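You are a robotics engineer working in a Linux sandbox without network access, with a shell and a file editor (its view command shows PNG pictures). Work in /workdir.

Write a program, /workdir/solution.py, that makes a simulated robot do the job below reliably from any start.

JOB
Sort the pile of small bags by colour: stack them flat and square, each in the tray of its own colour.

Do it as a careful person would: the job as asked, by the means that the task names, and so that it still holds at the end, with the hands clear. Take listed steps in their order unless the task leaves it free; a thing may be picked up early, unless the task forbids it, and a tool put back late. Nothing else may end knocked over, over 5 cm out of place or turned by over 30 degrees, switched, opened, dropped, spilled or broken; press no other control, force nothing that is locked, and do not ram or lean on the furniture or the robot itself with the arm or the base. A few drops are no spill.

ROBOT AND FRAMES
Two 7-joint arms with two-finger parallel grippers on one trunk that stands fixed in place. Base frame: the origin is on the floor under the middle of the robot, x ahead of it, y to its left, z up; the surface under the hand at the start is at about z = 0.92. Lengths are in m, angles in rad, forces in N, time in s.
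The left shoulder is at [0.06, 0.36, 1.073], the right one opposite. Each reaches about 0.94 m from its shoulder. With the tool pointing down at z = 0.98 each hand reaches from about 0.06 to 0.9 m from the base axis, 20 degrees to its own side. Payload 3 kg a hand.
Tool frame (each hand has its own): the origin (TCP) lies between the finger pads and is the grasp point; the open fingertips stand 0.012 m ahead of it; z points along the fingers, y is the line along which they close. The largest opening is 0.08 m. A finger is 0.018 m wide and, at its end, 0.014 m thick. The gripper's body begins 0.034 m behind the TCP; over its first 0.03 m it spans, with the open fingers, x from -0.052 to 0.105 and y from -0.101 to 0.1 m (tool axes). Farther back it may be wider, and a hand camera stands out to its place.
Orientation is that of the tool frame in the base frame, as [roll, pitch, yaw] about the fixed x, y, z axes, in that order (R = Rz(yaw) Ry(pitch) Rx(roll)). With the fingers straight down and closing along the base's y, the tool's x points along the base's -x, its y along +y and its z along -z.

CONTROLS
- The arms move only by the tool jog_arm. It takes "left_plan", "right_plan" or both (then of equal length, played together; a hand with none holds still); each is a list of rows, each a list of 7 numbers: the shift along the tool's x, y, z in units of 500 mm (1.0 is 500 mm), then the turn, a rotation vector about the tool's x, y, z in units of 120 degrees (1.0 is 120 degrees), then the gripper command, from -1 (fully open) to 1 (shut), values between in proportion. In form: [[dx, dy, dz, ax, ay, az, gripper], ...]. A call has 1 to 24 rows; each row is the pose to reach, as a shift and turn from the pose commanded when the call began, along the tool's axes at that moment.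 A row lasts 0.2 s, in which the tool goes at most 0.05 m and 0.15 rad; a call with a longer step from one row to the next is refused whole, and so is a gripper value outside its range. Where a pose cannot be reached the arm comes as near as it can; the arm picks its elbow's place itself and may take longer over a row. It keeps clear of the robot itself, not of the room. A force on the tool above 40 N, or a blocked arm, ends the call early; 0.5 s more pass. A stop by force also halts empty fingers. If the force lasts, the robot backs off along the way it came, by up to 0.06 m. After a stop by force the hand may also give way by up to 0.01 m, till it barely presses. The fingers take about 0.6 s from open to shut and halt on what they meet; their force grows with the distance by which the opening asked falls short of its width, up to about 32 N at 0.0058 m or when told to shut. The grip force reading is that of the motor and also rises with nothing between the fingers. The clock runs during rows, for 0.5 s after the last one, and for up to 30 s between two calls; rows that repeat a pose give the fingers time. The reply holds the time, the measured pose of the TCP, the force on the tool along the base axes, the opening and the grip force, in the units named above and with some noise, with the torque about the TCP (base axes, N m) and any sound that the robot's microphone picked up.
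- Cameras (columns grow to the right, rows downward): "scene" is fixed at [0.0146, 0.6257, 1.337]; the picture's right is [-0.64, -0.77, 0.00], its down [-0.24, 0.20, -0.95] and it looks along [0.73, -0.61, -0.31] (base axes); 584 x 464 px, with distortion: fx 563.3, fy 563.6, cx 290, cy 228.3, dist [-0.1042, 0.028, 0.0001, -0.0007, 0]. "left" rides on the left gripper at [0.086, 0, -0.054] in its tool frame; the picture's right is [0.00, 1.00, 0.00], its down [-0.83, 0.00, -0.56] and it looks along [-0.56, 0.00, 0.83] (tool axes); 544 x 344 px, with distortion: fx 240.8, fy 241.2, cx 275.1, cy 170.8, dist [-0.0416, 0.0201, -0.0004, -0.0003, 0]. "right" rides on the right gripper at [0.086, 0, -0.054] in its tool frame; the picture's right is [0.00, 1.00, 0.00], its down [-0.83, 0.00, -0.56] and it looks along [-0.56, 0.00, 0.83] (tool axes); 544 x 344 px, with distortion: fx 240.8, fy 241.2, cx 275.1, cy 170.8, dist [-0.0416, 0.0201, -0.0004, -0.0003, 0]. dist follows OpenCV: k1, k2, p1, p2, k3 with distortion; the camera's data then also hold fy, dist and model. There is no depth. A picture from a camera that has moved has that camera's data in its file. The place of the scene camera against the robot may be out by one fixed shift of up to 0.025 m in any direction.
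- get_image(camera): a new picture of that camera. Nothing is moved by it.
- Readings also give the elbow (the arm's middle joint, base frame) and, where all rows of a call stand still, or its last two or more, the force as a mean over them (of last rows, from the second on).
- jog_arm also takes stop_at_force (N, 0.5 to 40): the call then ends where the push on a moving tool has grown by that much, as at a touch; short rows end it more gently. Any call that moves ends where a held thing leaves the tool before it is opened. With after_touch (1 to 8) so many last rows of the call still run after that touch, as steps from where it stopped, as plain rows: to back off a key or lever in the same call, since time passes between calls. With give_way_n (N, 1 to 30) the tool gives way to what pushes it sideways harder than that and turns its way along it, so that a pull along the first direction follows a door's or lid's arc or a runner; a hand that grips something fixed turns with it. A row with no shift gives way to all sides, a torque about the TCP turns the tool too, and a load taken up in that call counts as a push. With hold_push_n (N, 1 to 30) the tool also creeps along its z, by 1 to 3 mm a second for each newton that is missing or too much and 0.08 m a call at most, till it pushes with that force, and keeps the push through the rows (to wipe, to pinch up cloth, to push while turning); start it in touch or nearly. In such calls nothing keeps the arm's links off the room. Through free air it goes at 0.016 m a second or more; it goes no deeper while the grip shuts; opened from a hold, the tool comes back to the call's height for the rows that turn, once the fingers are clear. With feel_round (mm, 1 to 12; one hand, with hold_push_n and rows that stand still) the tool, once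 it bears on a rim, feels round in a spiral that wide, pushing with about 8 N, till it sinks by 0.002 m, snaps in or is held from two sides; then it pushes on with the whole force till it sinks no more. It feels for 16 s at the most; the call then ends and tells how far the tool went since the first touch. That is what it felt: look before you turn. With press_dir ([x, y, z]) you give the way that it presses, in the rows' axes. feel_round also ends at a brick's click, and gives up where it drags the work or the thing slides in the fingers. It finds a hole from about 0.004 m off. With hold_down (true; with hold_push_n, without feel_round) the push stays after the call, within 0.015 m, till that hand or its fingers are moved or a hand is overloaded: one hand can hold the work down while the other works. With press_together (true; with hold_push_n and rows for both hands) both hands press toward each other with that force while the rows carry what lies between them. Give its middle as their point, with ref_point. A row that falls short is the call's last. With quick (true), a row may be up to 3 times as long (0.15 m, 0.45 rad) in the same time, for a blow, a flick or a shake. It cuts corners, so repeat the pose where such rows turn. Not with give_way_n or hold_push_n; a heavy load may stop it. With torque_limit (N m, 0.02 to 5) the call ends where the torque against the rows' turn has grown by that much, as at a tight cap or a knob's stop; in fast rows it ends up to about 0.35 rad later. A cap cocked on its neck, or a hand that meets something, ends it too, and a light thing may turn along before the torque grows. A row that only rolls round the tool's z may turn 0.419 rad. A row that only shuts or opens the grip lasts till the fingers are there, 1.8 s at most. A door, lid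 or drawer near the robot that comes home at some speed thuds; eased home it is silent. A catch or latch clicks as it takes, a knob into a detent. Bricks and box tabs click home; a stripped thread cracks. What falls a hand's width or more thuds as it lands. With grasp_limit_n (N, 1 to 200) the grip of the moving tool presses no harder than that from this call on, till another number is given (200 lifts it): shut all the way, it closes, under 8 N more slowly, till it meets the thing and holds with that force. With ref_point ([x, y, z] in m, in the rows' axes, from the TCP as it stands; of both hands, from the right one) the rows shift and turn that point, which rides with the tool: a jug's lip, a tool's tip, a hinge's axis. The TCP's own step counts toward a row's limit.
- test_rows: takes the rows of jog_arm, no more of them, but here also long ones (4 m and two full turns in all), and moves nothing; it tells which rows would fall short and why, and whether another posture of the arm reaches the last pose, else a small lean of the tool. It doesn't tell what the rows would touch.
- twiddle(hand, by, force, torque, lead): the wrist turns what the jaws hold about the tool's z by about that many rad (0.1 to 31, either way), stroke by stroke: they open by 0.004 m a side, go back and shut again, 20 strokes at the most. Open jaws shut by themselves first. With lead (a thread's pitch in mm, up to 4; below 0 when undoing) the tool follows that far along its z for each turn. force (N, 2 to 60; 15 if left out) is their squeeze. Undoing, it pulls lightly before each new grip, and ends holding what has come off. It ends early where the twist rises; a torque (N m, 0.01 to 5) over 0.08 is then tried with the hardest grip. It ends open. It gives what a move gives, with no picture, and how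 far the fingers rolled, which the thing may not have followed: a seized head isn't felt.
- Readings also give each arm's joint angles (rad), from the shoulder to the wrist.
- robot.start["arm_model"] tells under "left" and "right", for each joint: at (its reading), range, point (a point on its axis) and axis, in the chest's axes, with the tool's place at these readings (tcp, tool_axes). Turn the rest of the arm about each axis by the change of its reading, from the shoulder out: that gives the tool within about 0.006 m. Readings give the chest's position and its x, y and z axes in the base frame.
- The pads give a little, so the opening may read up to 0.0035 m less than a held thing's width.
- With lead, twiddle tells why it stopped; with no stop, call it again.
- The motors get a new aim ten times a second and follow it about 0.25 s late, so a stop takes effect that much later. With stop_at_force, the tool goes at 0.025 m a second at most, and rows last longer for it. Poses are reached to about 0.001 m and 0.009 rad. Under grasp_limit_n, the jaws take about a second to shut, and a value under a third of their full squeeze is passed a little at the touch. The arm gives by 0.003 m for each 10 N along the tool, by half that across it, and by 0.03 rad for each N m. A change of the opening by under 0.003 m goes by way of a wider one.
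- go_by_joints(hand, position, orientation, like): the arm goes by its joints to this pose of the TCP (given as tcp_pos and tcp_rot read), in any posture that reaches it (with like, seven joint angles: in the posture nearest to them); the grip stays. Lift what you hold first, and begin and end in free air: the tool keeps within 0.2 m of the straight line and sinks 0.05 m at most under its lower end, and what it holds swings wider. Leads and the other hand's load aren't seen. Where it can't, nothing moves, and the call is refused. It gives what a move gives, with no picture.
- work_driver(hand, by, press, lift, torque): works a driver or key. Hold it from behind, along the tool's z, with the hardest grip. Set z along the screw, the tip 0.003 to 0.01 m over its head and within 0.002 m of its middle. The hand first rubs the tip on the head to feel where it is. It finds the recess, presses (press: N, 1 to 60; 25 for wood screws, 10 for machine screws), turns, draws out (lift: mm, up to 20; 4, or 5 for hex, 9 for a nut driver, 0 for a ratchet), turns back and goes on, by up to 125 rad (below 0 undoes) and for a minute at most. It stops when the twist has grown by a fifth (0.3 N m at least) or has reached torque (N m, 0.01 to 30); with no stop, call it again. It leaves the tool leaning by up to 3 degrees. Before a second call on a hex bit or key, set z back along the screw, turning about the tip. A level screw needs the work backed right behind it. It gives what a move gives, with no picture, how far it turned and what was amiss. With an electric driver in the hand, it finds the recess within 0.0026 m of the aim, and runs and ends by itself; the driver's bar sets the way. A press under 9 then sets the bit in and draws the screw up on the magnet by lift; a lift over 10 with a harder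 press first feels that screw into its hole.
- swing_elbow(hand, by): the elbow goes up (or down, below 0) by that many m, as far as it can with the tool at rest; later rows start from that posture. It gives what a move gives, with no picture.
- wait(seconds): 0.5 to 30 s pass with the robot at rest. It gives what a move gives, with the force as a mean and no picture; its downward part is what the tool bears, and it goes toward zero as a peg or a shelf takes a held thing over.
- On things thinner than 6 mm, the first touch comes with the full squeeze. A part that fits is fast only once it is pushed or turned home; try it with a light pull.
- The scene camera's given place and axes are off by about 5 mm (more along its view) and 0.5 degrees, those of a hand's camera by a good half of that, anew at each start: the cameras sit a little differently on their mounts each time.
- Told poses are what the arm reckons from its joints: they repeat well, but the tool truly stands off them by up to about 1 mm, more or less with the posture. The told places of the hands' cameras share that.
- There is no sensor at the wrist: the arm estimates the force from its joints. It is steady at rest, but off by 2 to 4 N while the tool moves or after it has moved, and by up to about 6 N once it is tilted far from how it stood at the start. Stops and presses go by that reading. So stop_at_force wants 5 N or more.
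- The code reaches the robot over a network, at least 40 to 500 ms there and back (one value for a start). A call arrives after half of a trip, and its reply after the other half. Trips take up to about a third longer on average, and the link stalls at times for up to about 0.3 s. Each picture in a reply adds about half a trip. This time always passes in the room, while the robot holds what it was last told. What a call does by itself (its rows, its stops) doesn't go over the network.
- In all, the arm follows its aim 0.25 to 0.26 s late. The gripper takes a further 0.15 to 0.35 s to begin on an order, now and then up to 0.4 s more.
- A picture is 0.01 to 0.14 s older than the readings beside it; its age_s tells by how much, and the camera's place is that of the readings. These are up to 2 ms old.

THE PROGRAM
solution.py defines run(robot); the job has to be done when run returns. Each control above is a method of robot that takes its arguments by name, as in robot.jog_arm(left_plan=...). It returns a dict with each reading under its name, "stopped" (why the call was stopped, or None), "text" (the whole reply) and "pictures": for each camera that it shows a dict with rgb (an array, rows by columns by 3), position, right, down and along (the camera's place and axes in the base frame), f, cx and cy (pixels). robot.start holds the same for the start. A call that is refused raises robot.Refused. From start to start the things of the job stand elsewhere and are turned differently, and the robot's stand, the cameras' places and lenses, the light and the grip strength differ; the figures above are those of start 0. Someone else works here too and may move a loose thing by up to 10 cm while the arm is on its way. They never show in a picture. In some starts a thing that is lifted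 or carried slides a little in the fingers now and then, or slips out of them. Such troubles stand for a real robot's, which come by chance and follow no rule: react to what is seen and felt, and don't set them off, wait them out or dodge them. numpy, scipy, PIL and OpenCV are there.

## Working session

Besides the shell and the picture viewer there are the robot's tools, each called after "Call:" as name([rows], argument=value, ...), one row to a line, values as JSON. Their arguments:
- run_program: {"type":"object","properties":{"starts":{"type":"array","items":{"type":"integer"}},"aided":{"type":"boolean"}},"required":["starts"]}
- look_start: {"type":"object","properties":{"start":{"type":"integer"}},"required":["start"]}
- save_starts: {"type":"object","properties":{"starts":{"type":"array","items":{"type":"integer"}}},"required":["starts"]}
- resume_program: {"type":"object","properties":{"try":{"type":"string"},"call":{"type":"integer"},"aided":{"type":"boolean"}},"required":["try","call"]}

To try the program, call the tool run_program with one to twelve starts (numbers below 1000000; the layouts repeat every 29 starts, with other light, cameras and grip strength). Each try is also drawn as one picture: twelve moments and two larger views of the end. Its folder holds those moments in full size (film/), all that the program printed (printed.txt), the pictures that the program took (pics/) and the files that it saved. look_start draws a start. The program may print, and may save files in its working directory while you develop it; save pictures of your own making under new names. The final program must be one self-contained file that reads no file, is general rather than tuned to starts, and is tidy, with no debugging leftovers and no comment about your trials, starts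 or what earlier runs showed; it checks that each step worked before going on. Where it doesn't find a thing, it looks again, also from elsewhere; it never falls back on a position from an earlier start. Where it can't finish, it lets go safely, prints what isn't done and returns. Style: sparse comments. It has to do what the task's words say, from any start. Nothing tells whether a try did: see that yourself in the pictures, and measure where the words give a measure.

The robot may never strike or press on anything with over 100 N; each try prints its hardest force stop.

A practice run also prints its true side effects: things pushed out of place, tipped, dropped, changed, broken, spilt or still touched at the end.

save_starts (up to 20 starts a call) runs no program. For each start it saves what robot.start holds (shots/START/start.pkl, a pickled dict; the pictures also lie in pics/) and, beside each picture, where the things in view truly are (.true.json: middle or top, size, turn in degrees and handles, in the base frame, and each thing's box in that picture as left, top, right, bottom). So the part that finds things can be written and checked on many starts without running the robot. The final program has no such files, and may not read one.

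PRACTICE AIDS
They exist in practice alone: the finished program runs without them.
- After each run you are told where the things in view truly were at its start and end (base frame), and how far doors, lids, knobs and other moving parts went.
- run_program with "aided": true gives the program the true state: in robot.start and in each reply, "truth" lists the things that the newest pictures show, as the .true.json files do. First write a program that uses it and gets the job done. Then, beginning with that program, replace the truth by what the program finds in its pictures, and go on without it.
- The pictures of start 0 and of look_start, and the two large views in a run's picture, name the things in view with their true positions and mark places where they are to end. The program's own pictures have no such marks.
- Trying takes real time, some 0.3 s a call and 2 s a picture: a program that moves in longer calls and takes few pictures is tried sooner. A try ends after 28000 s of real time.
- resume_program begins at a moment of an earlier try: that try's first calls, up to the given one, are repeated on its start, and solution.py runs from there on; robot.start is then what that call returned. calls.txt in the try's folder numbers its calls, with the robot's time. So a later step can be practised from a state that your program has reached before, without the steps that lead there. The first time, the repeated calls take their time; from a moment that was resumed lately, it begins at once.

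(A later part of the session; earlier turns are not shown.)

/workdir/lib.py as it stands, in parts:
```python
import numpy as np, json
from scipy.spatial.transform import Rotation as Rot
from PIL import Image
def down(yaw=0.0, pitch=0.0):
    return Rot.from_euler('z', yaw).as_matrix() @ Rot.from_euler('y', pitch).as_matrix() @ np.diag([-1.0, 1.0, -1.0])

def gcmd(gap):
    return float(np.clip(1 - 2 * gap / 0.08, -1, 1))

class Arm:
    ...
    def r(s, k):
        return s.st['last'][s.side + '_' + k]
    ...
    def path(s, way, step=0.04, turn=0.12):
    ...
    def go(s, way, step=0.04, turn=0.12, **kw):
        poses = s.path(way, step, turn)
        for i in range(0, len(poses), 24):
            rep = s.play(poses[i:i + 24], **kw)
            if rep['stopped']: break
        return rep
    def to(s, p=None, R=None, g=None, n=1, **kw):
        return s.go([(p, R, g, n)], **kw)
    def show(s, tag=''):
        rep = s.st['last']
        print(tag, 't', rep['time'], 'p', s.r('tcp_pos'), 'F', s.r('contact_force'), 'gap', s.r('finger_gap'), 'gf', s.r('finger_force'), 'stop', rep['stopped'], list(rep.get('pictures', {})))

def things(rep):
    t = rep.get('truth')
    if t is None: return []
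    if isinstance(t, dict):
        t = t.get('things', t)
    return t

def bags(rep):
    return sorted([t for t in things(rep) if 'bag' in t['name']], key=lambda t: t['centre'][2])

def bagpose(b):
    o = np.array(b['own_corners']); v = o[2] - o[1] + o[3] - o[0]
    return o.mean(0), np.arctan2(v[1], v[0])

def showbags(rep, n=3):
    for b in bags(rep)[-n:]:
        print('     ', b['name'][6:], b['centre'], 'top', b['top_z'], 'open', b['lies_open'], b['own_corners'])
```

View /workdir/runs/004_start9/film.png

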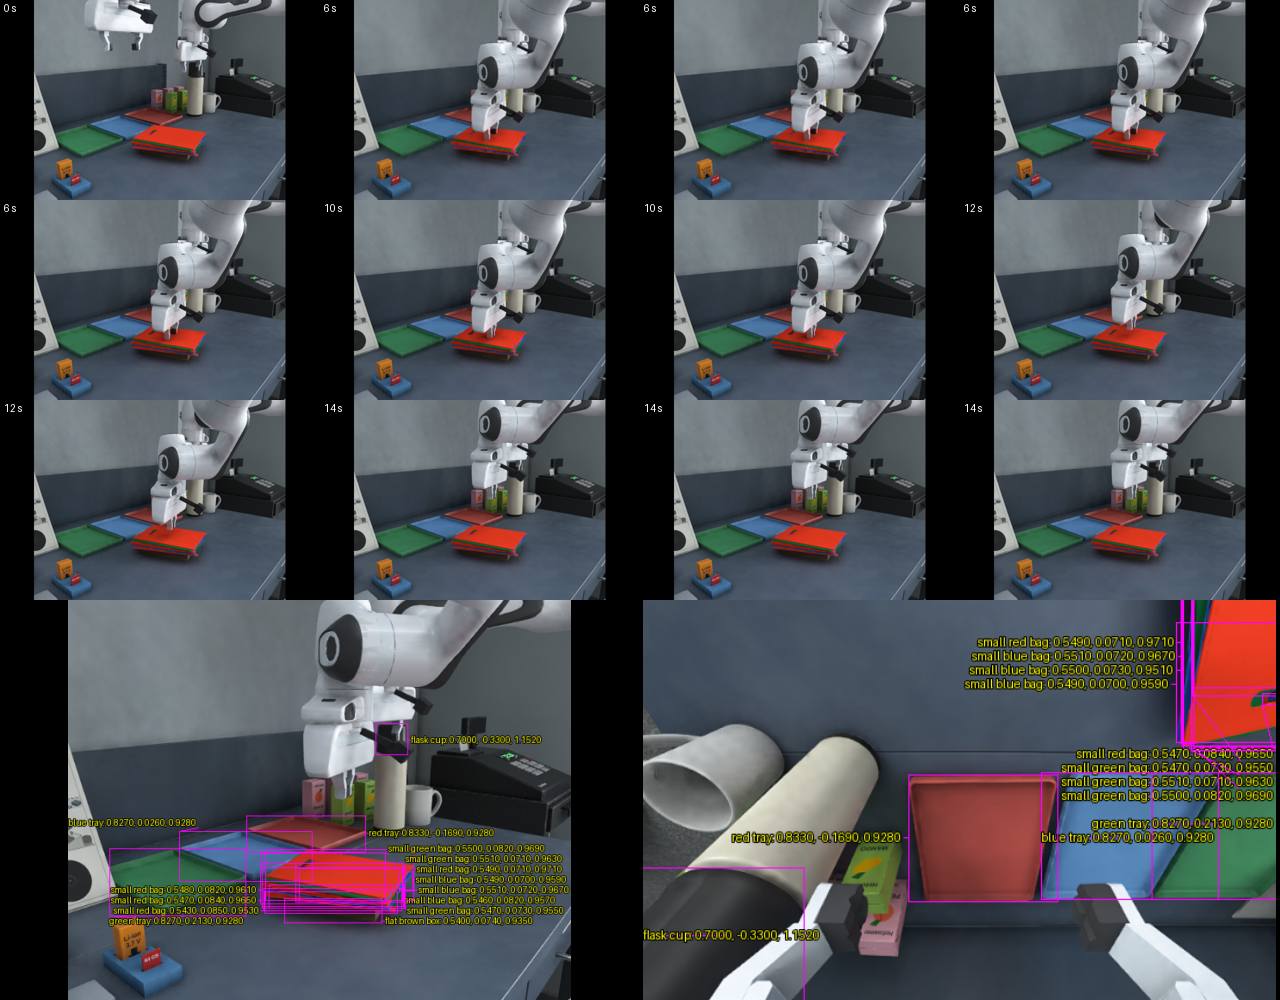

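```bash
cd /workdir; cat > e2.py <<'E'
import time
def run(robot):
    st = {'last': robot.start}
    L = Arm(robot, 'left', st)
    rep = robot.start
    for gap, f in [(0.08, 4), (0.08, 8), (0.08, 14)]:
        top = bags(rep)[-1]
        c, yaw = bagpose(top)
        R = down(yaw)
        L.go([([c[0], c[1], 1.01], R, gcmd(gap)), ([c[0], c[1], c[2] + 0.016], None, None, 2)])
        L.to(n=8, hold_push_n=f); L.show('press')
        L.to(g=1, n=8, hold_push_n=f); L.show('pinch')
        showbags(robot.get_image(camera='scene'), 2)
        robot.get_image(camera='left')
        L.to(L.p + [0, 0, 0.06], step=0.015); L.show('lift')
        rep = robot.get_image(camera='scene')
        showbags(rep, 2)
        if bags(rep)[-1]['top_z'] > 1.0:
            robot.get_image(camera='left')
            break
E
cat lib.py e2.py > solution.py
```

```text
(no output)
```

Call:
run_program(starts=[9], aided=true)

```text
start 9: the program ran to its end; ended at 12 s after 8 calls; force stops 0; side effects: small red is still touched; picture: runs/005_start9/film.png
truly, at the start (base frame, m): small blue bag middle [0.55, 0.073, 0.951], its own corners [[0.421, 0.105, 0.95], [0.474, -0.035, 0.95], [0.661, 0.035, 0.95], [0.609, 0.175, 0.95]], 100% lying open; small blue bag middle [0.546, 0.082, 0.957], its own corners [[0.418, 0.116, 0.957], [0.468, -0.025, 0.956], [0.656, 0.042, 0.956], [0.606, 0.183, 0.956]], 100% lying open; small blue bag middle [0.549, 0.07, 0.959], its own corners [[0.424, 0.112, 0.959], [0.464, -0.032, 0.958], [0.657, 0.022, 0.958], [0.616, 0.167, 0.958]], 100% lying open; small blue bag middle [0.551, 0.072, 0.967], its own corners [[0.425, 0.112, 0.967], [0.468, -0.031, 0.966], [0.659, 0.026, 0.966], [0.616, 0.17, 0.966]], 100% lying open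; small red bag middle [0.543, 0.085, 0.953], its own corners [[0.413, 0.109, 0.952], [0.473, -0.028, 0.952], [0.656, 0.052, 0.952], [0.596, 0.19, 0.952]], 100% lying open; small red bag middle [0.548, 0.082, 0.961], its own corners [[0.42, 0.117, 0.961], [0.47, -0.025, 0.96], [0.659, 0.042, 0.96], [0.609, 0.183, 0.96]], 100% lying open; small red bag middle [0.547, 0.084, 0.965], its own corners [[0.419, 0.119, 0.964], [0.468, -0.023, 0.965], [0.657, 0.043, 0.964], [0.607, 0.185, 0.964]], 100% lying open; small red bag middle [0.549, 0.071, 0.971], its own corners [[0.424, 0.114, 0.971], [0.463, -0.03, 0.971], [0.656, 0.022, 0.97], [0.617, 0.167, 0.97]], 100% lying open; small green bag middle [0.547, 0.073, 0.955], its own corners [[0.416, 0.097, 0.954], [0.477, -0.04, 0.954], [0.66, 0.041, 0.954], [0.599, 0.178, 0.954]], 100% lying open; small green bag middle [0.551, 0.071, 0.963], its own corners [[0.42, 0.095, 0.963], [0.482, -0.042, 0.962], [0.664, 0.04, 0.962], [0.603, 0.177, 0.962]], 100% lying open; small green bag middle [0.55, 0.082, 0.969], its own corners [[0.424, 0.125, 0.969], [0.465, -0.019, 0.969], [0.657, 0.035, 0.968], [0.617, 0.179, 0.968]], 100% lying open; blue tray middle [0.827, 0.026, 0.928], turned -90.0 degrees; red tray middle [0.833, -0.169, 0.928], turned -89.0 degrees; green tray middle [0.827, 0.213, 0.928], turned -90.0 degrees; flask cup middle [0.7, -0.33, 1.152], turned -70.0 degrees; vacuum flask middle [0.7, -0.33, 1.046], turned -70.0 degrees
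truly, at the end (base frame, m): small blue bag middle [0.55, 0.073, 0.951], its own corners [[0.421, 0.105, 0.95], [0.473, -0.035, 0.95], [0.661, 0.035, 0.95], [0.609, 0.175, 0.95]], 100% lying open; small blue bag middle [0.546, 0.082, 0.957], its own corners [[0.417, 0.116, 0.957], [0.468, -0.025, 0.956], [0.656, 0.042, 0.956], [0.606, 0.183, 0.956]], 100% lying open; small blue bag middle [0.549, 0.07, 0.959], its own corners [[0.424, 0.112, 0.959], [0.464, -0.032, 0.958], [0.657, 0.022, 0.958], [0.616, 0.167, 0.958]], 100% lying open; small blue bag middle [0.551, 0.072, 0.967], its own corners [[0.425, 0.112, 0.967], [0.468, -0.031, 0.967], [0.659, 0.027, 0.966], [0.616, 0.17, 0.966]], 100% lying open; small red bag middle [0.543, 0.085, 0.953], its own corners [[0.413, 0.109, 0.952], [0.473, -0.028, 0.952], [0.656, 0.052, 0.952], [0.596, 0.19, 0.952]], 100% lying open; small red bag middle [0.548, 0.082, 0.961], its own corners [[0.42, 0.117, 0.961], [0.47, -0.025, 0.961], [0.659, 0.042, 0.96], [0.608, 0.183, 0.96]], 100% lying open; small red bag middle [0.547, 0.084, 0.965], its own corners [[0.418, 0.119, 0.964], [0.468, -0.023, 0.965], [0.657, 0.043, 0.964], [0.607, 0.185, 0.964]], 100% lying open; small red bag middle [0.546, 0.077, 1.029], its own corners [[0.441, 0.097, 1.037], [0.465, 0.0, 1.029], [0.642, 0.052, 1.012], [0.587, 0.158, 0.996]], 53% lying open; small green bag middle [0.547, 0.073, 0.955], its own corners [[0.416, 0.097, 0.954], [0.477, -0.04, 0.954], [0.66, 0.041, 0.954], [0.599, 0.178, 0.954]], 100% lying open; small green bag middle [0.551, 0.071, 0.963], its own corners [[0.42, 0.095, 0.963], [0.482, -0.042, 0.962], [0.664, 0.04, 0.962], [0.603, 0.177, 0.962]], 100% lying open; small green bag middle [0.55, 0.082, 0.969], its own corners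 [[0.424, 0.125, 0.969], [0.465, -0.02, 0.969], [0.657, 0.035, 0.969], [0.616, 0.179, 0.968]], 100% lying open; blue tray middle [0.827, 0.026, 0.928], turned -90.0 degrees; red tray middle [0.833, -0.169, 0.928], turned -89.0 degrees; green tray middle [0.827, 0.213, 0.928], turned -90.0 degrees; flat brown box middle [0.54, 0.074, 0.935], turned -71.0 degrees; flask cup middle [0.7, -0.33, 1.152], turned -70.0 degrees
press t 4.8 p [0.5404, 0.068, 0.9796] F [0.3, -2.0, 3.8] gap 0.0798 gf 0.0 stop None []
pinch t 9.5 p [0.5404, 0.0682, 0.9796] F [0.2, -3.4, 3.8] gap 0.003 gf 24.9 stop None []
      green bag [0.549, 0.083, 0.968] top 0.97 open 1.0 [[0.424, 0.125, 0.97], [0.466, -0.019, 0.97], [0.656, 0.034, 0.97], [0.616, 0.179, 0.969]]
      red bag [0.547, 0.076, 0.982] top 1.032 open 0.61 [[0.448, 0.107, 0.989], [0.469, -0.001, 0.988], [0.635, 0.032, 0.977], [0.584, 0.164, 0.978]]
lift t 11.3 p [0.5397, 0.0684, 1.0367] F [-0.6, 0.2, -1.6] gap 0.0029 gf 24.3 stop None []
      green bag [0.55, 0.082, 0.969] top 0.969 open 1.0 [[0.424, 0.125, 0.969], [0.465, -0.02, 0.969], [0.657, 0.035, 0.969], [0.616, 0.179, 0.968]]
      red bag [0.546, 0.077, 1.029] top 1.082 open 0.53 [[0.441, 0.097, 1.037], [0.465, 0.0, 1.029], [0.642, 0.052, 1.012], [0.587, 0.158, 0.996]]
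```

```bash
cd /workdir; cat $(ls -d runs/* | tail -1)/printed.txt
```

```text
press t 4.8 p [0.5404, 0.068, 0.9796] F [0.3, -2.0, 3.8] gap 0.0798 gf 0.0 stop None []
pinch t 9.5 p [0.5404, 0.0682, 0.9796] F [0.2, -3.4, 3.8] gap 0.003 gf 24.9 stop None []
      green bag [0.549, 0.083, 0.968] top 0.97 open 1.0 [[0.424, 0.125, 0.97], [0.466, -0.019, 0.97], [0.656, 0.034, 0.97], [0.616, 0.179, 0.969]]
      red bag [0.547, 0.076, 0.982] top 1.032 open 0.61 [[0.448, 0.107, 0.989], [0.469, -0.001, 0.988], [0.635, 0.032, 0.977], [0.584, 0.164, 0.978]]
lift t 11.3 p [0.5397, 0.0684, 1.0367] F [-0.6, 0.2, -1.6] gap 0.0029 gf 24.3 stop None []
      green bag [0.55, 0.082, 0.969] top 0.969 open 1.0 [[0.424, 0.125, 0.969], [0.465, -0.02, 0.969], [0.657, 0.035, 0.969], [0.616, 0.179, 0.968]]
      red bag [0.546, 0.077, 1.029] top 1.082 open 0.53 [[0.441, 0.097, 1.037], [0.465, 0.0, 1.029], [0.642, 0.052, 1.012], [0.587, 0.158, 0.996]]
```

```bash
cd /workdir; cat > mont.py <<'E'
import sys,glob,os
from PIL import Image, ImageDraw
# usage: mont.py run cols scale pattern...
run=sys.argv[1]; cols=int(sys.argv[2]); sc=float(sys.argv[3])
if run=='last': run=sorted(glob.glob('runs/*'))[-1]
else: run=sorted(glob.glob(f'runs/{run}*'))[-1]
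fs=[]
for p in sys.argv[4:]: fs+=sorted(glob.glob(f'{run}/{p}'))
ims=[Image.open(f).convert('RGB') for f in fs]
crop=os.environ.get('CROP')
if crop:
    c=tuple(map(int,crop.split(','))); ims=[i.crop(c) if 'scene' in f or 'film' in f else i for i,f in zip(ims,fs)]
w=int(max(i.width for i in ims)*sc);h=int(max(i.height for i in ims)*sc)
W=Image.new('RGB',(w*cols,h*((len(ims)+cols-1)//cols)))
for k,(i,f) in enumerate(zip(ims,fs)):
    s=min(w/i.width,h/i.height)
    i=i.resize((int(i.width*s),int(i.height*s)),Image.BICUBIC); ImageDraw.Draw(i).text((4,4),os.path.basename(f),fill='yellow'); W.paste(i,(w*(k%cols),h*(k//cols)))
W.save('v/m.png'); print(len(fs),W.size)
E
CROP=130,170,450,410 python3 mont.py last 2 1.3 'pics/00[1-9]*.png' 'pics/01*.png'
```

```text
4 (1414, 894)
```

View /workdir/v/m.png

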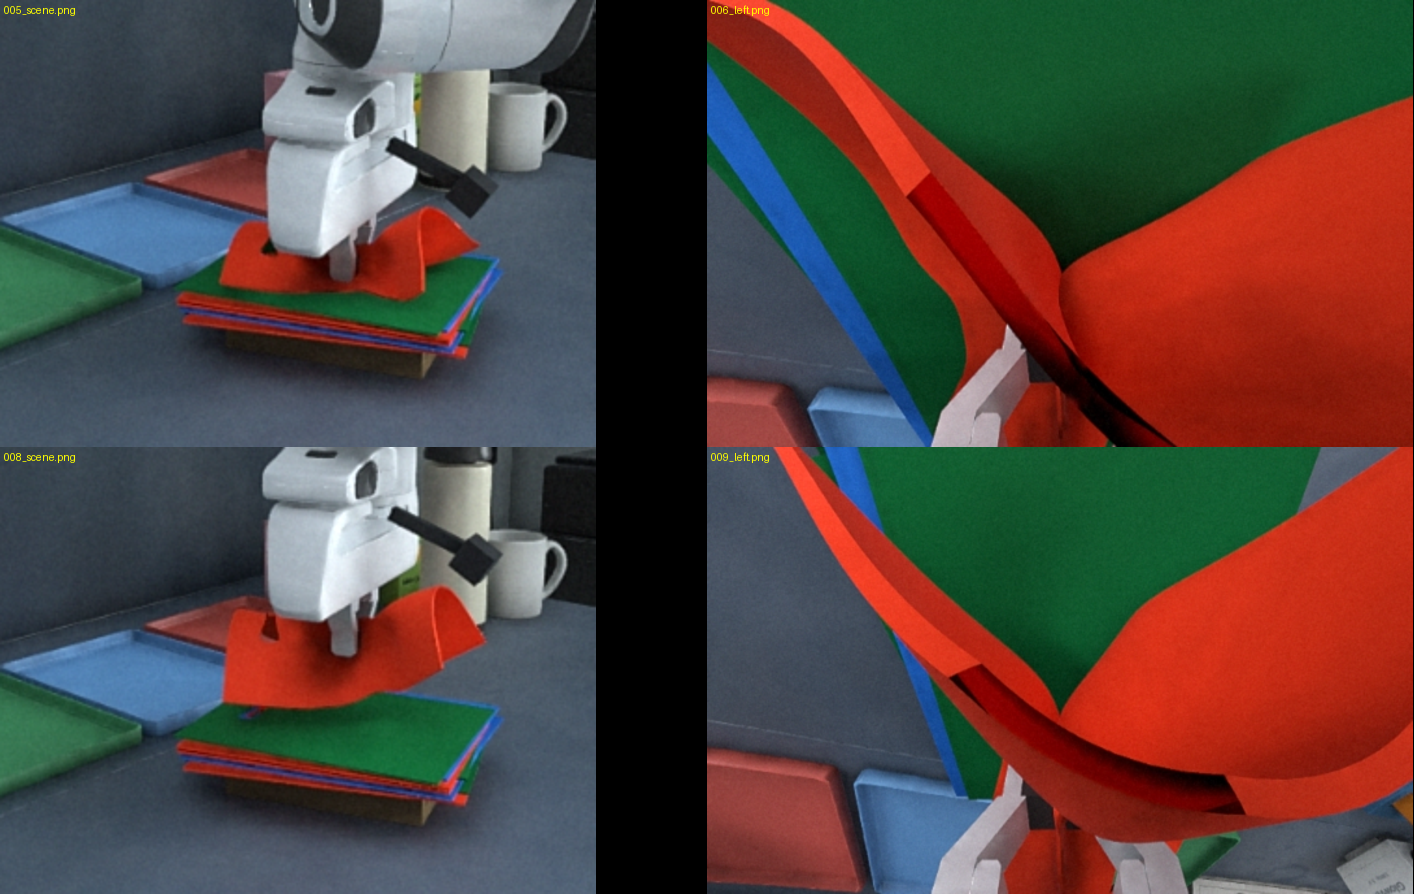

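```bash
cd /workdir; cat >> lib.py <<'E'

def rel(b, p, yaw):
    c, y = bagpose(b)
    d = Rot.from_euler('z', -yaw).apply(c - np.array(p))
    return 'dx %.1f dy %.1f yaw %.1f top %.3f open %.2f cz %s' % (d[0]*1e3, d[1]*1e3, (np.degrees(y - yaw) + 90) % 180 - 90, b['top_z'], b['lies_open'], [k[2] for k in b['own_corners']])
def tray(rep, col):
    t = [t for t in things(rep) if t['name'] == col + ' tray'][0]
    return np.array(t['centre']), np.radians((t['yaw'] + 180) % 180 - 90)
def nearest(rep, p):
    B = [b for b in bags(rep) if np.hypot(*(np.array(b['centre'])[:2] - p[:2])) < 0.1]
    return B[-1]
def fwd(yaw): return np.array([np.cos(yaw), np.sin(yaw), 0])
E
cat > e3.py <<'E'
import time
def run(robot):
    t0 = time.time()
    st = {'last': robot.start}
    L = Arm(robot, 'left', st); Rr = Arm(robot, 'right', st)
    rep = robot.start
    L.to([0.45, 0.42, 1.2])
    print('real', time.time() - t0)
    A = Rr
    top = bags(rep)[-1]
    c, yaw = bagpose(top)
    off = 0.05
    p = c - off * fwd(yaw)
    R = down(yaw)
    A.go([([p[0], p[1], 1.15], R, -1), ([p[0], p[1], 1.01], R, -1), ([p[0], p[1], c[2] + 0.016], None, None, 2)])
    print('real', time.time() - t0)
    A.to(n=5, hold_push_n=4); A.show('press')
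    print('real', time.time() - t0)
    A.to(g=1, n=5, hold_push_n=4); A.show('pinch')
    print('real', time.time() - t0)
    showbags(robot.get_image(camera='scene'), 1)
    print('real', time.time() - t0)
    A.to(A.p + [0, 0, 0.08], step=0.02); A.show('lift')
    showbags(robot.get_image(camera='scene'), 1)
    robot.get_image(camera='right')
    print('real', time.time() - t0)
    tc, ty = tray(rep, 'red')
    q = tc - off * fwd(ty)
    A.go([([q[0], q[1], 1.05], down(ty), None), ([q[0], q[1], 0.96], None, None, 4)]); A.show('over')
    print('real', time.time() - t0)
    showbags(robot.get_image(camera='scene'), 1)
    A.to([q[0], q[1], 0.940], step=0.01); A.show('low')
    A.to(n=5, hold_push_n=3); A.show('press')
    print(rel(nearest(robot.get_image(camera='scene'), tc), tc, ty))
    A.to(g=-1, n=8); A.show('open')
    print(rel(nearest(robot.get_image(camera='scene'), tc), tc, ty))
    A.to(A.p + [-0.03, 0, 0.1], step=0.02); A.show('lift')
    print(rel(nearest(robot.get_image(camera='scene'), tc), tc, ty))
    robot.get_image(camera='right')
    print('real', time.time() - t0)
E
cat lib.py e3.py > solution.py
```

```text
(no output)
```

Call:
run_program(starts=[9], aided=true)

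```text
start 9: the program crashed; ended at 20 s after 13 calls; force stops 0; side effects: none; picture: runs/006_start9/film.png
truly, at the start (base frame, m): small blue bag middle [0.55, 0.073, 0.951], its own corners [[0.421, 0.105, 0.95], [0.474, -0.035, 0.95], [0.661, 0.035, 0.95], [0.609, 0.175, 0.95]], 100% lying open; small blue bag middle [0.546, 0.082, 0.957], its own corners [[0.418, 0.116, 0.957], [0.468, -0.025, 0.956], [0.656, 0.042, 0.956], [0.606, 0.183, 0.956]], 100% lying open; small blue bag middle [0.549, 0.07, 0.959], its own corners [[0.424, 0.112, 0.959], [0.464, -0.032, 0.958], [0.657, 0.022, 0.958], [0.616, 0.167, 0.958]], 100% lying open; small blue bag middle [0.551, 0.072, 0.967], its own corners [[0.425, 0.112, 0.967], [0.468, -0.031, 0.966], [0.659, 0.026, 0.966], [0.616, 0.17, 0.966]], 100% lying open; small red bag middle [0.543, 0.085, 0.953], its own corners [[0.413, 0.109, 0.952], [0.473, -0.028, 0.952], [0.656, 0.052, 0.952], [0.596, 0.19, 0.952]], 100% lying open; small red bag middle [0.548, 0.082, 0.961], its own corners [[0.42, 0.117, 0.961], [0.47, -0.025, 0.96], [0.659, 0.042, 0.96], [0.609, 0.183, 0.96]], 100% lying open; small red bag middle [0.547, 0.084, 0.965], its own corners [[0.419, 0.119, 0.964], [0.468, -0.023, 0.965], [0.657, 0.043, 0.964], [0.607, 0.185, 0.964]], 100% lying open; small red bag middle [0.549, 0.071, 0.971], its own corners [[0.424, 0.114, 0.971], [0.463, -0.03, 0.971], [0.656, 0.022, 0.97], [0.617, 0.167, 0.97]], 100% lying open; small green bag middle [0.547, 0.073, 0.955], its own corners [[0.416, 0.097, 0.954], [0.477, -0.04, 0.954], [0.66, 0.041, 0.954], [0.599, 0.178, 0.954]], 100% lying open; small green bag middle [0.551, 0.071, 0.963], its own corners [[0.42, 0.095, 0.963], [0.482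, -0.042, 0.962], [0.664, 0.04, 0.962], [0.603, 0.177, 0.962]], 100% lying open; small green bag middle [0.55, 0.082, 0.969], its own corners [[0.424, 0.125, 0.969], [0.465, -0.019, 0.969], [0.657, 0.035, 0.968], [0.617, 0.179, 0.968]], 100% lying open; blue tray middle [0.827, 0.026, 0.928], turned -90.0 degrees; red tray middle [0.833, -0.169, 0.928], turned -89.0 degrees; green tray middle [0.827, 0.213, 0.928], turned -90.0 degrees; flask cup middle [0.7, -0.33, 1.152], turned -70.0 degrees; vacuum flask middle [0.7, -0.33, 1.046], turned -70.0 degrees
truly, at the end (base frame, m): small blue bag middle [0.546, 0.082, 0.957], its own corners [[0.418, 0.116, 0.957], [0.468, -0.025, 0.956], [0.656, 0.042, 0.956], [0.606, 0.183, 0.956]], 100% lying open; small blue bag middle [0.549, 0.07, 0.959], its own corners [[0.424, 0.112, 0.959], [0.464, -0.032, 0.958], [0.657, 0.022, 0.958], [0.616, 0.167, 0.958]], 100% lying open; small blue bag middle [0.551, 0.072, 0.967], its own corners [[0.425, 0.112, 0.967], [0.468, -0.031, 0.966], [0.659, 0.026, 0.966], [0.616, 0.17, 0.966]], 100% lying open; small red bag middle [0.543, 0.085, 0.953], its own corners [[0.413, 0.109, 0.952], [0.473, -0.028, 0.952], [0.656, 0.052, 0.952], [0.596, 0.19, 0.952]], 100% lying open; small red bag middle [0.548, 0.082, 0.961], its own corners [[0.42, 0.117, 0.961], [0.47, -0.025, 0.96], [0.659, 0.042, 0.96], [0.609, 0.183, 0.96]], 100% lying open; small red bag middle [0.547, 0.084, 0.965], its own corners [[0.419, 0.119, 0.964], [0.468, -0.023, 0.965], [0.657, 0.043, 0.964], [0.607, 0.185, 0.964]], 100% lying open; small red bag middle [0.549, 0.071, 0.971], its own corners [[0.424, 0.115, 0.971], [0.463, -0.03, 0.971], [0.656, 0.022, 0.97], [0.617, 0.167, 0.97]], 100% lying open; small green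 bag middle [0.547, 0.073, 0.955], its own corners [[0.416, 0.097, 0.954], [0.477, -0.04, 0.954], [0.66, 0.041, 0.954], [0.599, 0.178, 0.954]], 100% lying open; small green bag middle [0.551, 0.071, 0.963], its own corners [[0.42, 0.095, 0.963], [0.482, -0.042, 0.962], [0.664, 0.04, 0.962], [0.603, 0.177, 0.962]], 100% lying open; small green bag middle [0.55, 0.082, 0.969], its own corners [[0.424, 0.125, 0.969], [0.465, -0.019, 0.969], [0.657, 0.035, 0.968], [0.617, 0.179, 0.968]], 100% lying open; blue tray middle [0.827, 0.026, 0.928], turned -90.0 degrees; red tray middle [0.833, -0.169, 0.928], turned -89.0 degrees; green tray middle [0.827, 0.213, 0.928], turned -90.0 degrees; drink carton middle [0.83, -0.31, 0.972], turned -87.0 degrees; vacuum flask middle [0.7, -0.33, 1.046], turned -70.0 degrees; drink carton middle [0.93, -0.31, 0.972], turned -94.0 degrees
truly, parts that move: stationery drawer slides from 0 (shut) to 250 (open) mm: 0 at the start, 0 to 0 on the way, 0 at the end
real 3.3966147899627686
real 9.94719648361206
press t 6.7 p [0.4917, 0.0552, 0.9838] F [0.5, 0.3, 2.4] gap 0.08 gf 0.1 stop None []
real 15.655497789382935
pinch t 11.9 p [0.4918, 0.0556, 0.9809] F [1.5, 1.1, 3.3] gap 0.0 gf 19.2 stop None []
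real 39.25214147567749
      red bag [0.549, 0.071, 0.971] top 0.973 open 1.0 [[0.424, 0.114, 0.972], [0.463, -0.029, 0.973], [0.656, 0.022, 0.97], [0.617, 0.167, 0.97]]
real 41.606661319732666
lift t 13.4 p [0.4921, 0.0551, 1.0599] F [-1.4, 1.0, 0.2] gap 0.0 gf 19.4 stop None []
      red bag [0.549, 0.071, 0.971] top 0.971 open 1.0 [[0.424, 0.115, 0.971], [0.463, -0.03, 0.971], [0.656, 0.022, 0.97], [0.617, 0.167, 0.97]]
real 48.51305532455444
over t 16.9 p [0.7823, -0.1706, 0.9591] F [-0.8, -0.1, 1.4] gap 0.0 gf 19.6 stop None []
real 55.01648664474487
      red bag [0.549, 0.071, 0.971] top 0.971 open 1.0 [[0.424, 0.115, 0.971], [0.463, -0.03, 0.971], [0.656, 0.022, 0.97], [0.617, 0.167, 0.97]]
low t 18.2 p [0.7822, -0.1705, 0.9392] F [-0.3, 1.3, 1.7] gap 0.0 gf 19.6 stop None []
press t 19.8 p [0.7822, -0.1707, 0.9378] F [-0.4, 1.6, 2.7] gap 0.0 gf 19.8 stop None []
Traceback (most recent call last):
  File "solution.py", line 120, in run
    print(rel(nearest(robot.get_image(camera='scene'), tc), tc, ty))
              ~~~~~~~^^^^^^^^^^^^^^^^^^^^^^^^^^^^^^^^^^^^^
  File "solution.py", line 85, in nearest
    return B[-1]
           ~^^^^
IndexError: list index out of range
```

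```bash
cd /workdir; CROP=130,170,450,410 python3 mont.py last 3 1.0 'pics/00[1-9]*.png' 'pics/0[1-9]*.png'
```

```text
5 (1632, 688)
```

View /workdir/v/m.png

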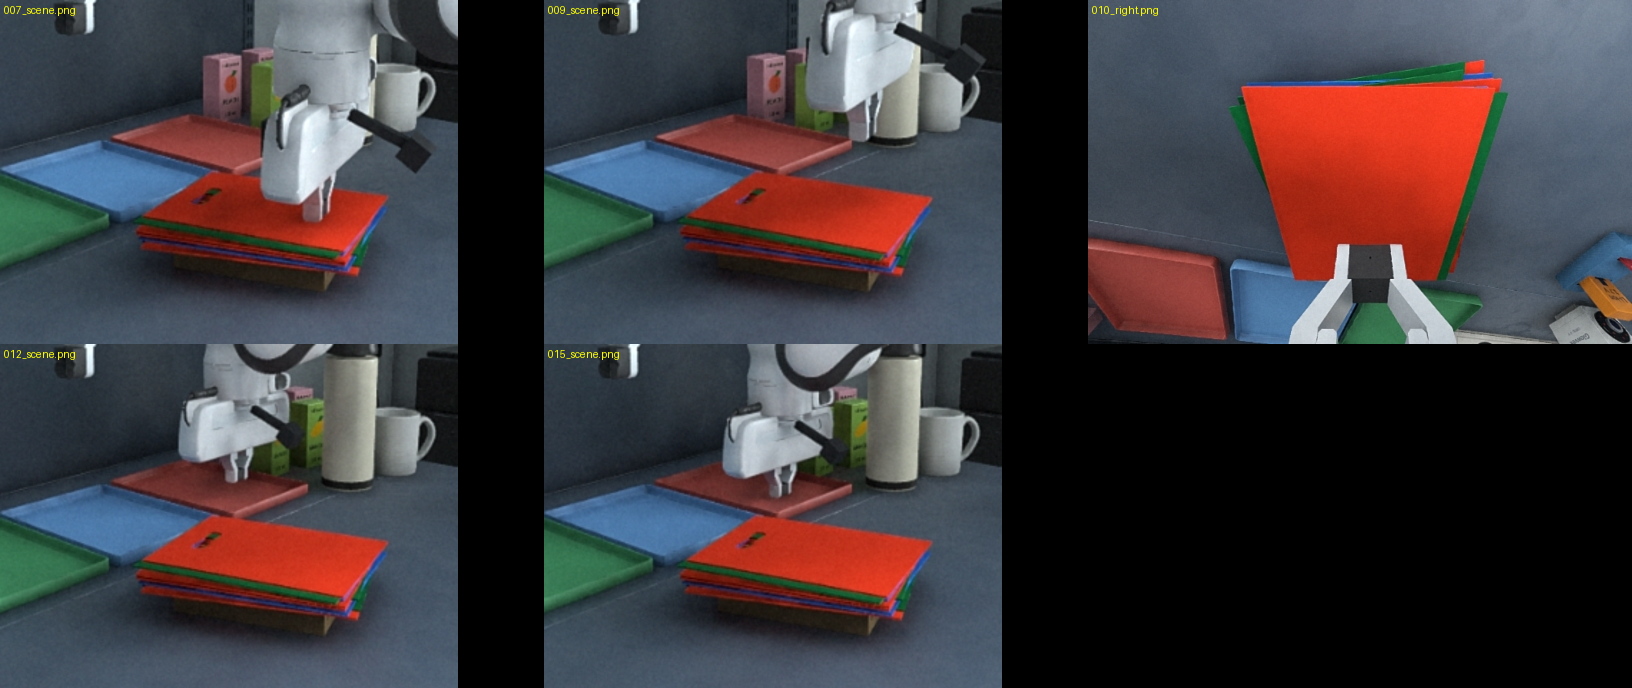

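```bash
cd /workdir; ls; cat > e3.py <<'E'
import time
def run(robot):
    t0 = time.time()
    st = {'last': robot.start}
    L = Arm(robot, 'left', st); Rr = Arm(robot, 'right', st)
    rep = robot.start
    L.to([0.45, 0.42, 1.2])
    A = Rr
    top = bags(rep)[-1]
    c, yaw = bagpose(top)
    off = 0.05
    p = c - off * fwd(yaw)
    R = down(yaw)
    A.go([([p[0], p[1], 1.15], R, -1), ([p[0], p[1], 1.01], R, -1), ([p[0], p[1], c[2] + 0.014], None, None, 2)]); A.show('near')
    for f in (7, 12):
        A.to(n=8, hold_push_n=f); A.show('press')
        print('real', time.time() - t0)
        A.to(g=1, n=4, hold_push_n=f); A.show('pinch')
        print('real', time.time() - t0)
        if A.r('finger_gap') > 0.001: break
        A.go([(A.p + [0, 0, 0.01], None, None), (None, None, -1, 4), ([p[0], p[1], c[2] + 0.014], None, None, 2)])
    showbags(robot.get_image(camera='scene'), 2)
    A.to(A.p + [0, 0, 0.08], step=0.02); A.show('lift')
    showbags(robot.get_image(camera='scene'), 1)
    robot.get_image(camera='right')
    print('real', time.time() - t0)
    tc, ty = tray(rep, 'red')
    q = tc - off * fwd(ty)
    A.go([([q[0], q[1], 1.05], down(ty), None), ([q[0], q[1], 0.96], None, None, 4)]); A.show('over')
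    print('real', time.time() - t0)
    showbags(robot.get_image(camera='scene'), 1)
    A.to([q[0], q[1], 0.940], step=0.01); A.show('low')
    A.to(n=5, hold_push_n=4); A.show('press')
    print(rel(nearest(robot.get_image(camera='scene'), tc), tc, ty))
    A.to(g=-1, n=8); A.show('open')
    print(rel(nearest(robot.get_image(camera='scene'), tc), tc, ty))
    A.to(A.p + [-0.03, 0, 0.1], step=0.02); A.show('lift')
    print(rel(nearest(robot.get_image(camera='scene'), tc), tc, ty))
    robot.get_image(camera='right')
    print('real', time.time() - t0)
E
cat lib.py e3.py > solution.py
```

```text
e1.py
e2.py
e3.py
lib.py
mont.py
pics
runs
shots
solution.py
start0
summ.py
v
```

Call:
run_program(starts=[9], aided=true)

```text
start 9: the program ran to its end; ended at 25 s after 18 calls; force stops 0; side effects: none; picture: runs/007_start9/film.png
truly, at the start (base frame, m): small blue bag middle [0.55, 0.073, 0.951], its own corners [[0.421, 0.105, 0.95], [0.474, -0.035, 0.95], [0.661, 0.035, 0.95], [0.609, 0.175, 0.95]], 100% lying open; small blue bag middle [0.546, 0.082, 0.957], its own corners [[0.418, 0.116, 0.957], [0.468, -0.025, 0.956], [0.656, 0.042, 0.956], [0.606, 0.183, 0.956]], 100% lying open; small blue bag middle [0.549, 0.07, 0.959], its own corners [[0.424, 0.112, 0.959], [0.464, -0.032, 0.958], [0.657, 0.022, 0.958], [0.616, 0.167, 0.958]], 100% lying open; small blue bag middle [0.551, 0.072, 0.967], its own corners [[0.425, 0.112, 0.967], [0.468, -0.031, 0.966], [0.659, 0.026, 0.966], [0.616, 0.17, 0.966]], 100% lying open; small red bag middle [0.543, 0.085, 0.953], its own corners [[0.413, 0.109, 0.952], [0.473, -0.028, 0.952], [0.656, 0.052, 0.952], [0.596, 0.19, 0.952]], 100% lying open; small red bag middle [0.548, 0.082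, 0.961], its own corners [[0.42, 0.117, 0.961], [0.47, -0.025, 0.96], [0.659, 0.042, 0.96], [0.609, 0.183, 0.96]], 100% lying open; small red bag middle [0.547, 0.084, 0.965], its own corners [[0.419, 0.119, 0.964], [0.468, -0.023, 0.965], [0.657, 0.043, 0.964], [0.607, 0.185, 0.964]], 100% lying open; small red bag middle [0.549, 0.071, 0.971], its own corners [[0.424, 0.114, 0.971], [0.463, -0.03, 0.971], [0.656, 0.022, 0.97], [0.617, 0.167, 0.97]], 100% lying open; small green bag middle [0.547, 0.073, 0.955], its own corners [[0.416, 0.097, 0.954], [0.477, -0.04, 0.954], [0.66, 0.041, 0.954], [0.599, 0.178, 0.954]], 100% lying open; small green bag middle [0.551, 0.071, 0.963], its own corners [[0.42, 0.095, 0.963], [0.482, -0.042, 0.962], [0.664, 0.04, 0.962], [0.603, 0.177, 0.962]], 100% lying open; small green bag middle [0.55, 0.082, 0.969], its own corners [[0.424, 0.125, 0.969], [0.465, -0.019, 0.969], [0.657, 0.035, 0.968], [0.617, 0.179, 0.968]], 100% lying open; blue tray middle [0.827, 0.026, 0.928], turned -90.0 degrees; red tray middle [0.833, -0.169, 0.928], turned -89.0 degrees; green tray middle [0.827, 0.213, 0.928], turned -90.0 degrees; flask cup middle [0.7, -0.33, 1.152], turned -70.0 degrees; vacuum flask middle [0.7, -0.33, 1.046], turned -70.0 degrees
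truly, at the end (base frame, m): small blue bag middle [0.546, 0.082, 0.957], its own corners [[0.418, 0.116, 0.956], [0.468, -0.025, 0.956], [0.656, 0.042, 0.956], [0.606, 0.183, 0.956]], 100% lying open; small blue bag middle [0.549, 0.07, 0.959], its own corners [[0.424, 0.112, 0.959], [0.464, -0.032, 0.958], [0.657, 0.022, 0.958], [0.616, 0.167, 0.958]], 100% lying open; small blue bag middle [0.551, 0.072, 0.967], its own corners [[0.425, 0.112, 0.967], [0.468, -0.031, 0.966], [0.659, 0.026, 0.966], [0.616, 0.17, 0.966]], 100% lying open; small red bag middle [0.543, 0.085, 0.953], its own corners [[0.413, 0.109, 0.952], [0.473, -0.028, 0.952], [0.656, 0.052, 0.952], [0.596, 0.19, 0.952]], 100% lying open; small red bag middle [0.548, 0.082, 0.961], its own corners [[0.42, 0.117, 0.961], [0.47, -0.025, 0.96], [0.659, 0.042, 0.96], [0.609, 0.183, 0.96]], 100% lying open; small red bag middle [0.547, 0.084, 0.965], its own corners [[0.419, 0.119, 0.964], [0.468, -0.023, 0.965], [0.657, 0.043, 0.964], [0.607, 0.185, 0.964]], 100% lying open; small red bag middle [0.84, -0.169, 0.926], its own corners [[0.729, -0.102, 0.926], [0.734, -0.245, 0.925], [0.933, -0.241, 0.925], [0.927, -0.091, 0.925]], 100% lying open; small green bag middle [0.547, 0.073, 0.955], its own corners [[0.416, 0.097, 0.954], [0.477, -0.04, 0.954], [0.66, 0.041, 0.954], [0.599, 0.178, 0.954]], 100% lying open; small green bag middle [0.551, 0.071, 0.963], its own corners [[0.42, 0.095, 0.963], [0.482, -0.042, 0.962], [0.664, 0.04, 0.962], [0.603, 0.177, 0.962]], 100% lying open; small green bag middle [0.55, 0.082, 0.969], its own corners [[0.424, 0.125, 0.968], [0.464, -0.019, 0.969], [0.657, 0.034, 0.968], [0.617, 0.179, 0.968]], 100% lying open; blue tray middle [0.827, 0.026, 0.928], turned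 -90.0 degrees; red tray middle [0.833, -0.169, 0.928], turned -89.0 degrees; green tray middle [0.827, 0.213, 0.928], turned -90.0 degrees; vacuum flask middle [0.7, -0.33, 1.046], turned -70.0 degrees; drink carton middle [0.83, -0.31, 0.972], turned -87.0 degrees; flask cup middle [0.7, -0.33, 1.152], turned -70.0 degrees
truly, parts that move: stationery drawer slides from 0 (shut) to 250 (open) mm: 0 at the start, 0 to 0 on the way, 0 at the end
near t 5.1 p [0.4915, 0.0559, 0.9849] F [-0.6, 1.3, 0.6] gap 0.08 gf 0.0 stop None []
press t 7.3 p [0.4921, 0.0558, 0.9799] F [-0.6, 1.6, 3.8] gap 0.0799 gf 0.0 stop None []
real 32.50911235809326
pinch t 11.0 p [0.4922, 0.0561, 0.9788] F [-0.3, 1.2, 5.9] gap 0.0134 gf 22.5 stop None []
real 56.10391974449158
      green bag [0.55, 0.082, 0.968] top 0.971 open 1.0 [[0.424, 0.124, 0.971], [0.465, -0.018, 0.97], [0.657, 0.034, 0.968], [0.617, 0.179, 0.968]]
      red bag [0.545, 0.07, 0.972] top 0.986 open 0.92 [[0.434, 0.101, 0.971], [0.468, -0.015, 0.972], [0.646, 0.019, 0.97], [0.607, 0.164, 0.971]]
lift t 12.5 p [0.4921, 0.0548, 1.0564] F [0.1, 2.9, 1.7] gap 0.0133 gf 22.7 stop None []
      red bag [0.541, 0.068, 1.024] top 1.062 open 0.8 [[0.43, 0.074, 1.008], [0.461, -0.006, 1.011], [0.635, 0.022, 0.989], [0.594, 0.161, 0.991]]
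real 72.38280367851257
over t 16.1 p [0.7826, -0.1696, 0.9561] F [0.1, 0.8, 2.2] gap 0.0133 gf 22.1 stop None []
real 87.64748048782349
      green bag [0.55, 0.082, 0.969] top 0.969 open 1.0 [[0.424, 0.125, 0.968], [0.464, -0.019, 0.969], [0.657, 0.034, 0.968], [0.617, 0.179, 0.968]]
low t 17.4 p [0.7834, -0.1698, 0.9384] F [0.1, 0.2, 5.2] gap 0.0133 gf 22.6 stop None []
press t 18.9 p [0.7834, -0.1698, 0.9386] F [0.0, 0.1, 3.9] gap 0.0133 gf 22.3 stop None []
dx -5.5 dy -2.4 yaw 2.7 top 0.947 open 0.91 cz [0.925, 0.925, 0.925, 0.925]
open t 22.4 p [0.783, -0.169, 0.9386] F [0.5, -0.1, 2.8] gap 0.0797 gf 0.1 stop None []
dx -2.3 dy -0.7 yaw 1.2 top 0.936 open 1.00 cz [0.926, 0.925, 0.925, 0.925]
lift t 24.3 p [0.7536, -0.1701, 1.0382] F [1.2, 0.7, 1.0] gap 0.08 gf 0.0 stop None []
dx -2.3 dy -0.7 yaw 1.2 top 0.937 open 1.00 cz [0.926, 0.925, 0.925, 0.925]
real 131.39509296417236
```

```bash
cd /workdir; CROP=130,170,450,410 python3 mont.py last 3 1.0 'pics/00[1-9]*.png' 'pics/0[1-9]*.png'
```

```text
8 (1632, 1032)
```

View /workdir/v/m.png

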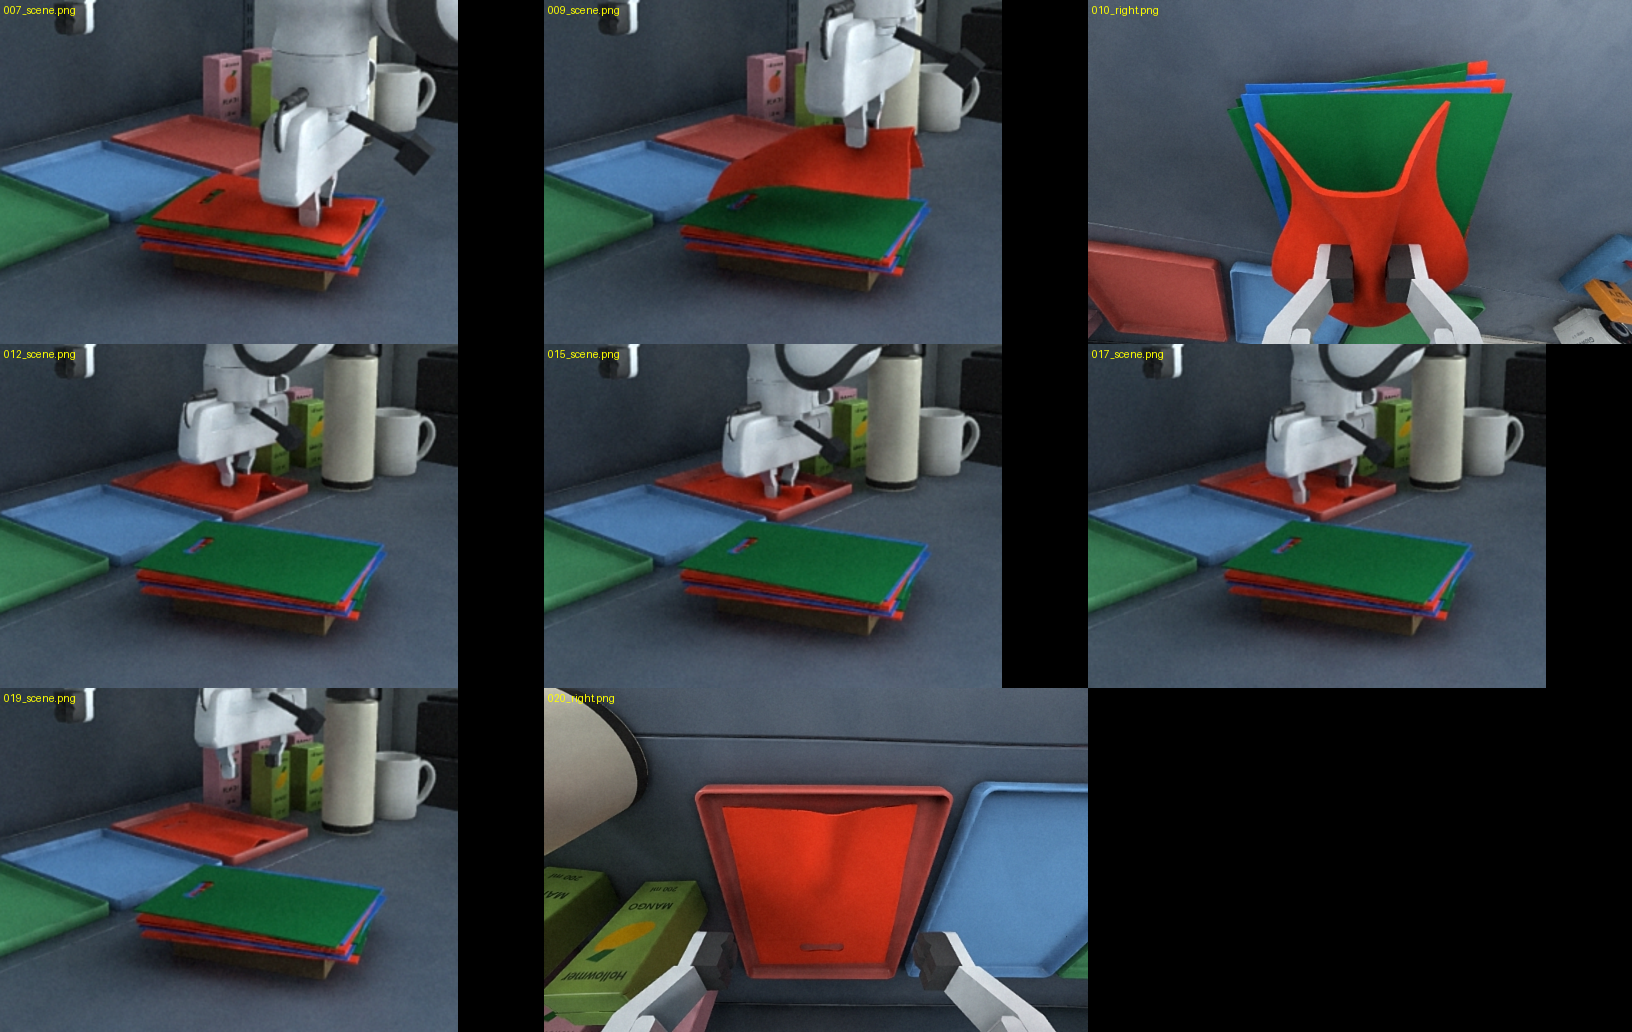

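```bash
cd /workdir; python3 - <<'E'
s=open('lib.py').read()
s=s.replace("import numpy as np, json\n","import numpy as np, json, time\n_log = open('log.txt', 'w', buffering=1)\ndef print(*a): _log.write(' '.join(map(str, a)) + '\\n')\n")
s=s.replace(", 'stop', rep['stopped'], list(rep.get('pictures', {})))",", rep['stopped'] or '')")
open('lib.py','w').write(s)
E
cat > e4.py <<'E'
def run(robot):
    t0 = time.time()
    st = {'last': robot.start}
    L = Arm(robot, 'left', st); Rr = Arm(robot, 'right', st)
    park = {L: [0.45, 0.42, 1.2], Rr: [0.45, -0.25, 1.2]}
    rep = robot.start
    T = {c: tray(rep, c) for c in ('red', 'green', 'blue')}
    pile = sorted(bags(rep), key=lambda b: -b['centre'][2])
    n = {'red': 0, 'green': 0, 'blue': 0}
    # off, push, end gap, limit, release height
    E = [(0.05, 7, 0.0, 200, 0.012), (0.05, 7, 0.0, 6, 0.012), (0.05, 7, 0.025, 200, 0.012), (0.0, 7, 0.025, 200, 0.012), (0.03, 6, 0.0, 6, 0.012), (0.065, 6, 0.02, 200, 0.012)]
    prev = L
    for b, (off, f, gap, lim, h) in zip(pile, E):
        col = b['name'].split()[1]
        A = Rr if col == 'red' else L
        if A is not prev: prev.to(park[prev], down(0))
        prev = A
        print('==', col, (off, f, gap, lim, h), 'real', round(time.time() - t0))
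        c, yaw = bagpose(b)
        p = c - off * fwd(yaw)
        A.go([([p[0], p[1], 1.08], down(yaw), -1), ([p[0], p[1], 1.0], None, -1), ([p[0], p[1], c[2] + 0.012], None, None, 2)]); A.show('near')
        A.to(n=8, hold_push_n=f); A.show('press')
        A.to(g=gcmd(gap), n=4, hold_push_n=f, grasp_limit_n=lim); A.show('pinch')
        A.to(A.p + [0, 0, 0.08], step=0.03); A.show('lift')
        r = robot.get_image(camera=A.side); showbags(r, 2)
        tc, ty = T[col]
        q = tc - off * fwd(ty)
        z = 0.9365 + 0.002 * n[col] + h
        A.go([([q[0], q[1], 1.03], down(ty), None), ([q[0], q[1], z], None, None, 5)]); A.show('over')
        A.go([(None, None, -1, 5), ([q[0] - 0.02, q[1], 1.04], None, None)])
        r = robot.get_image(camera=A.side)
        try: print(rel(nearest(r, tc), tc, ty)); n[col] += 1
        except IndexError: print('nothing'); break
        print([t for t in things(r) if 'box' in t['name']])
    print('real', time.time() - t0)
E
cat lib.py e4.py > solution.py
```

```text
(no output)
```

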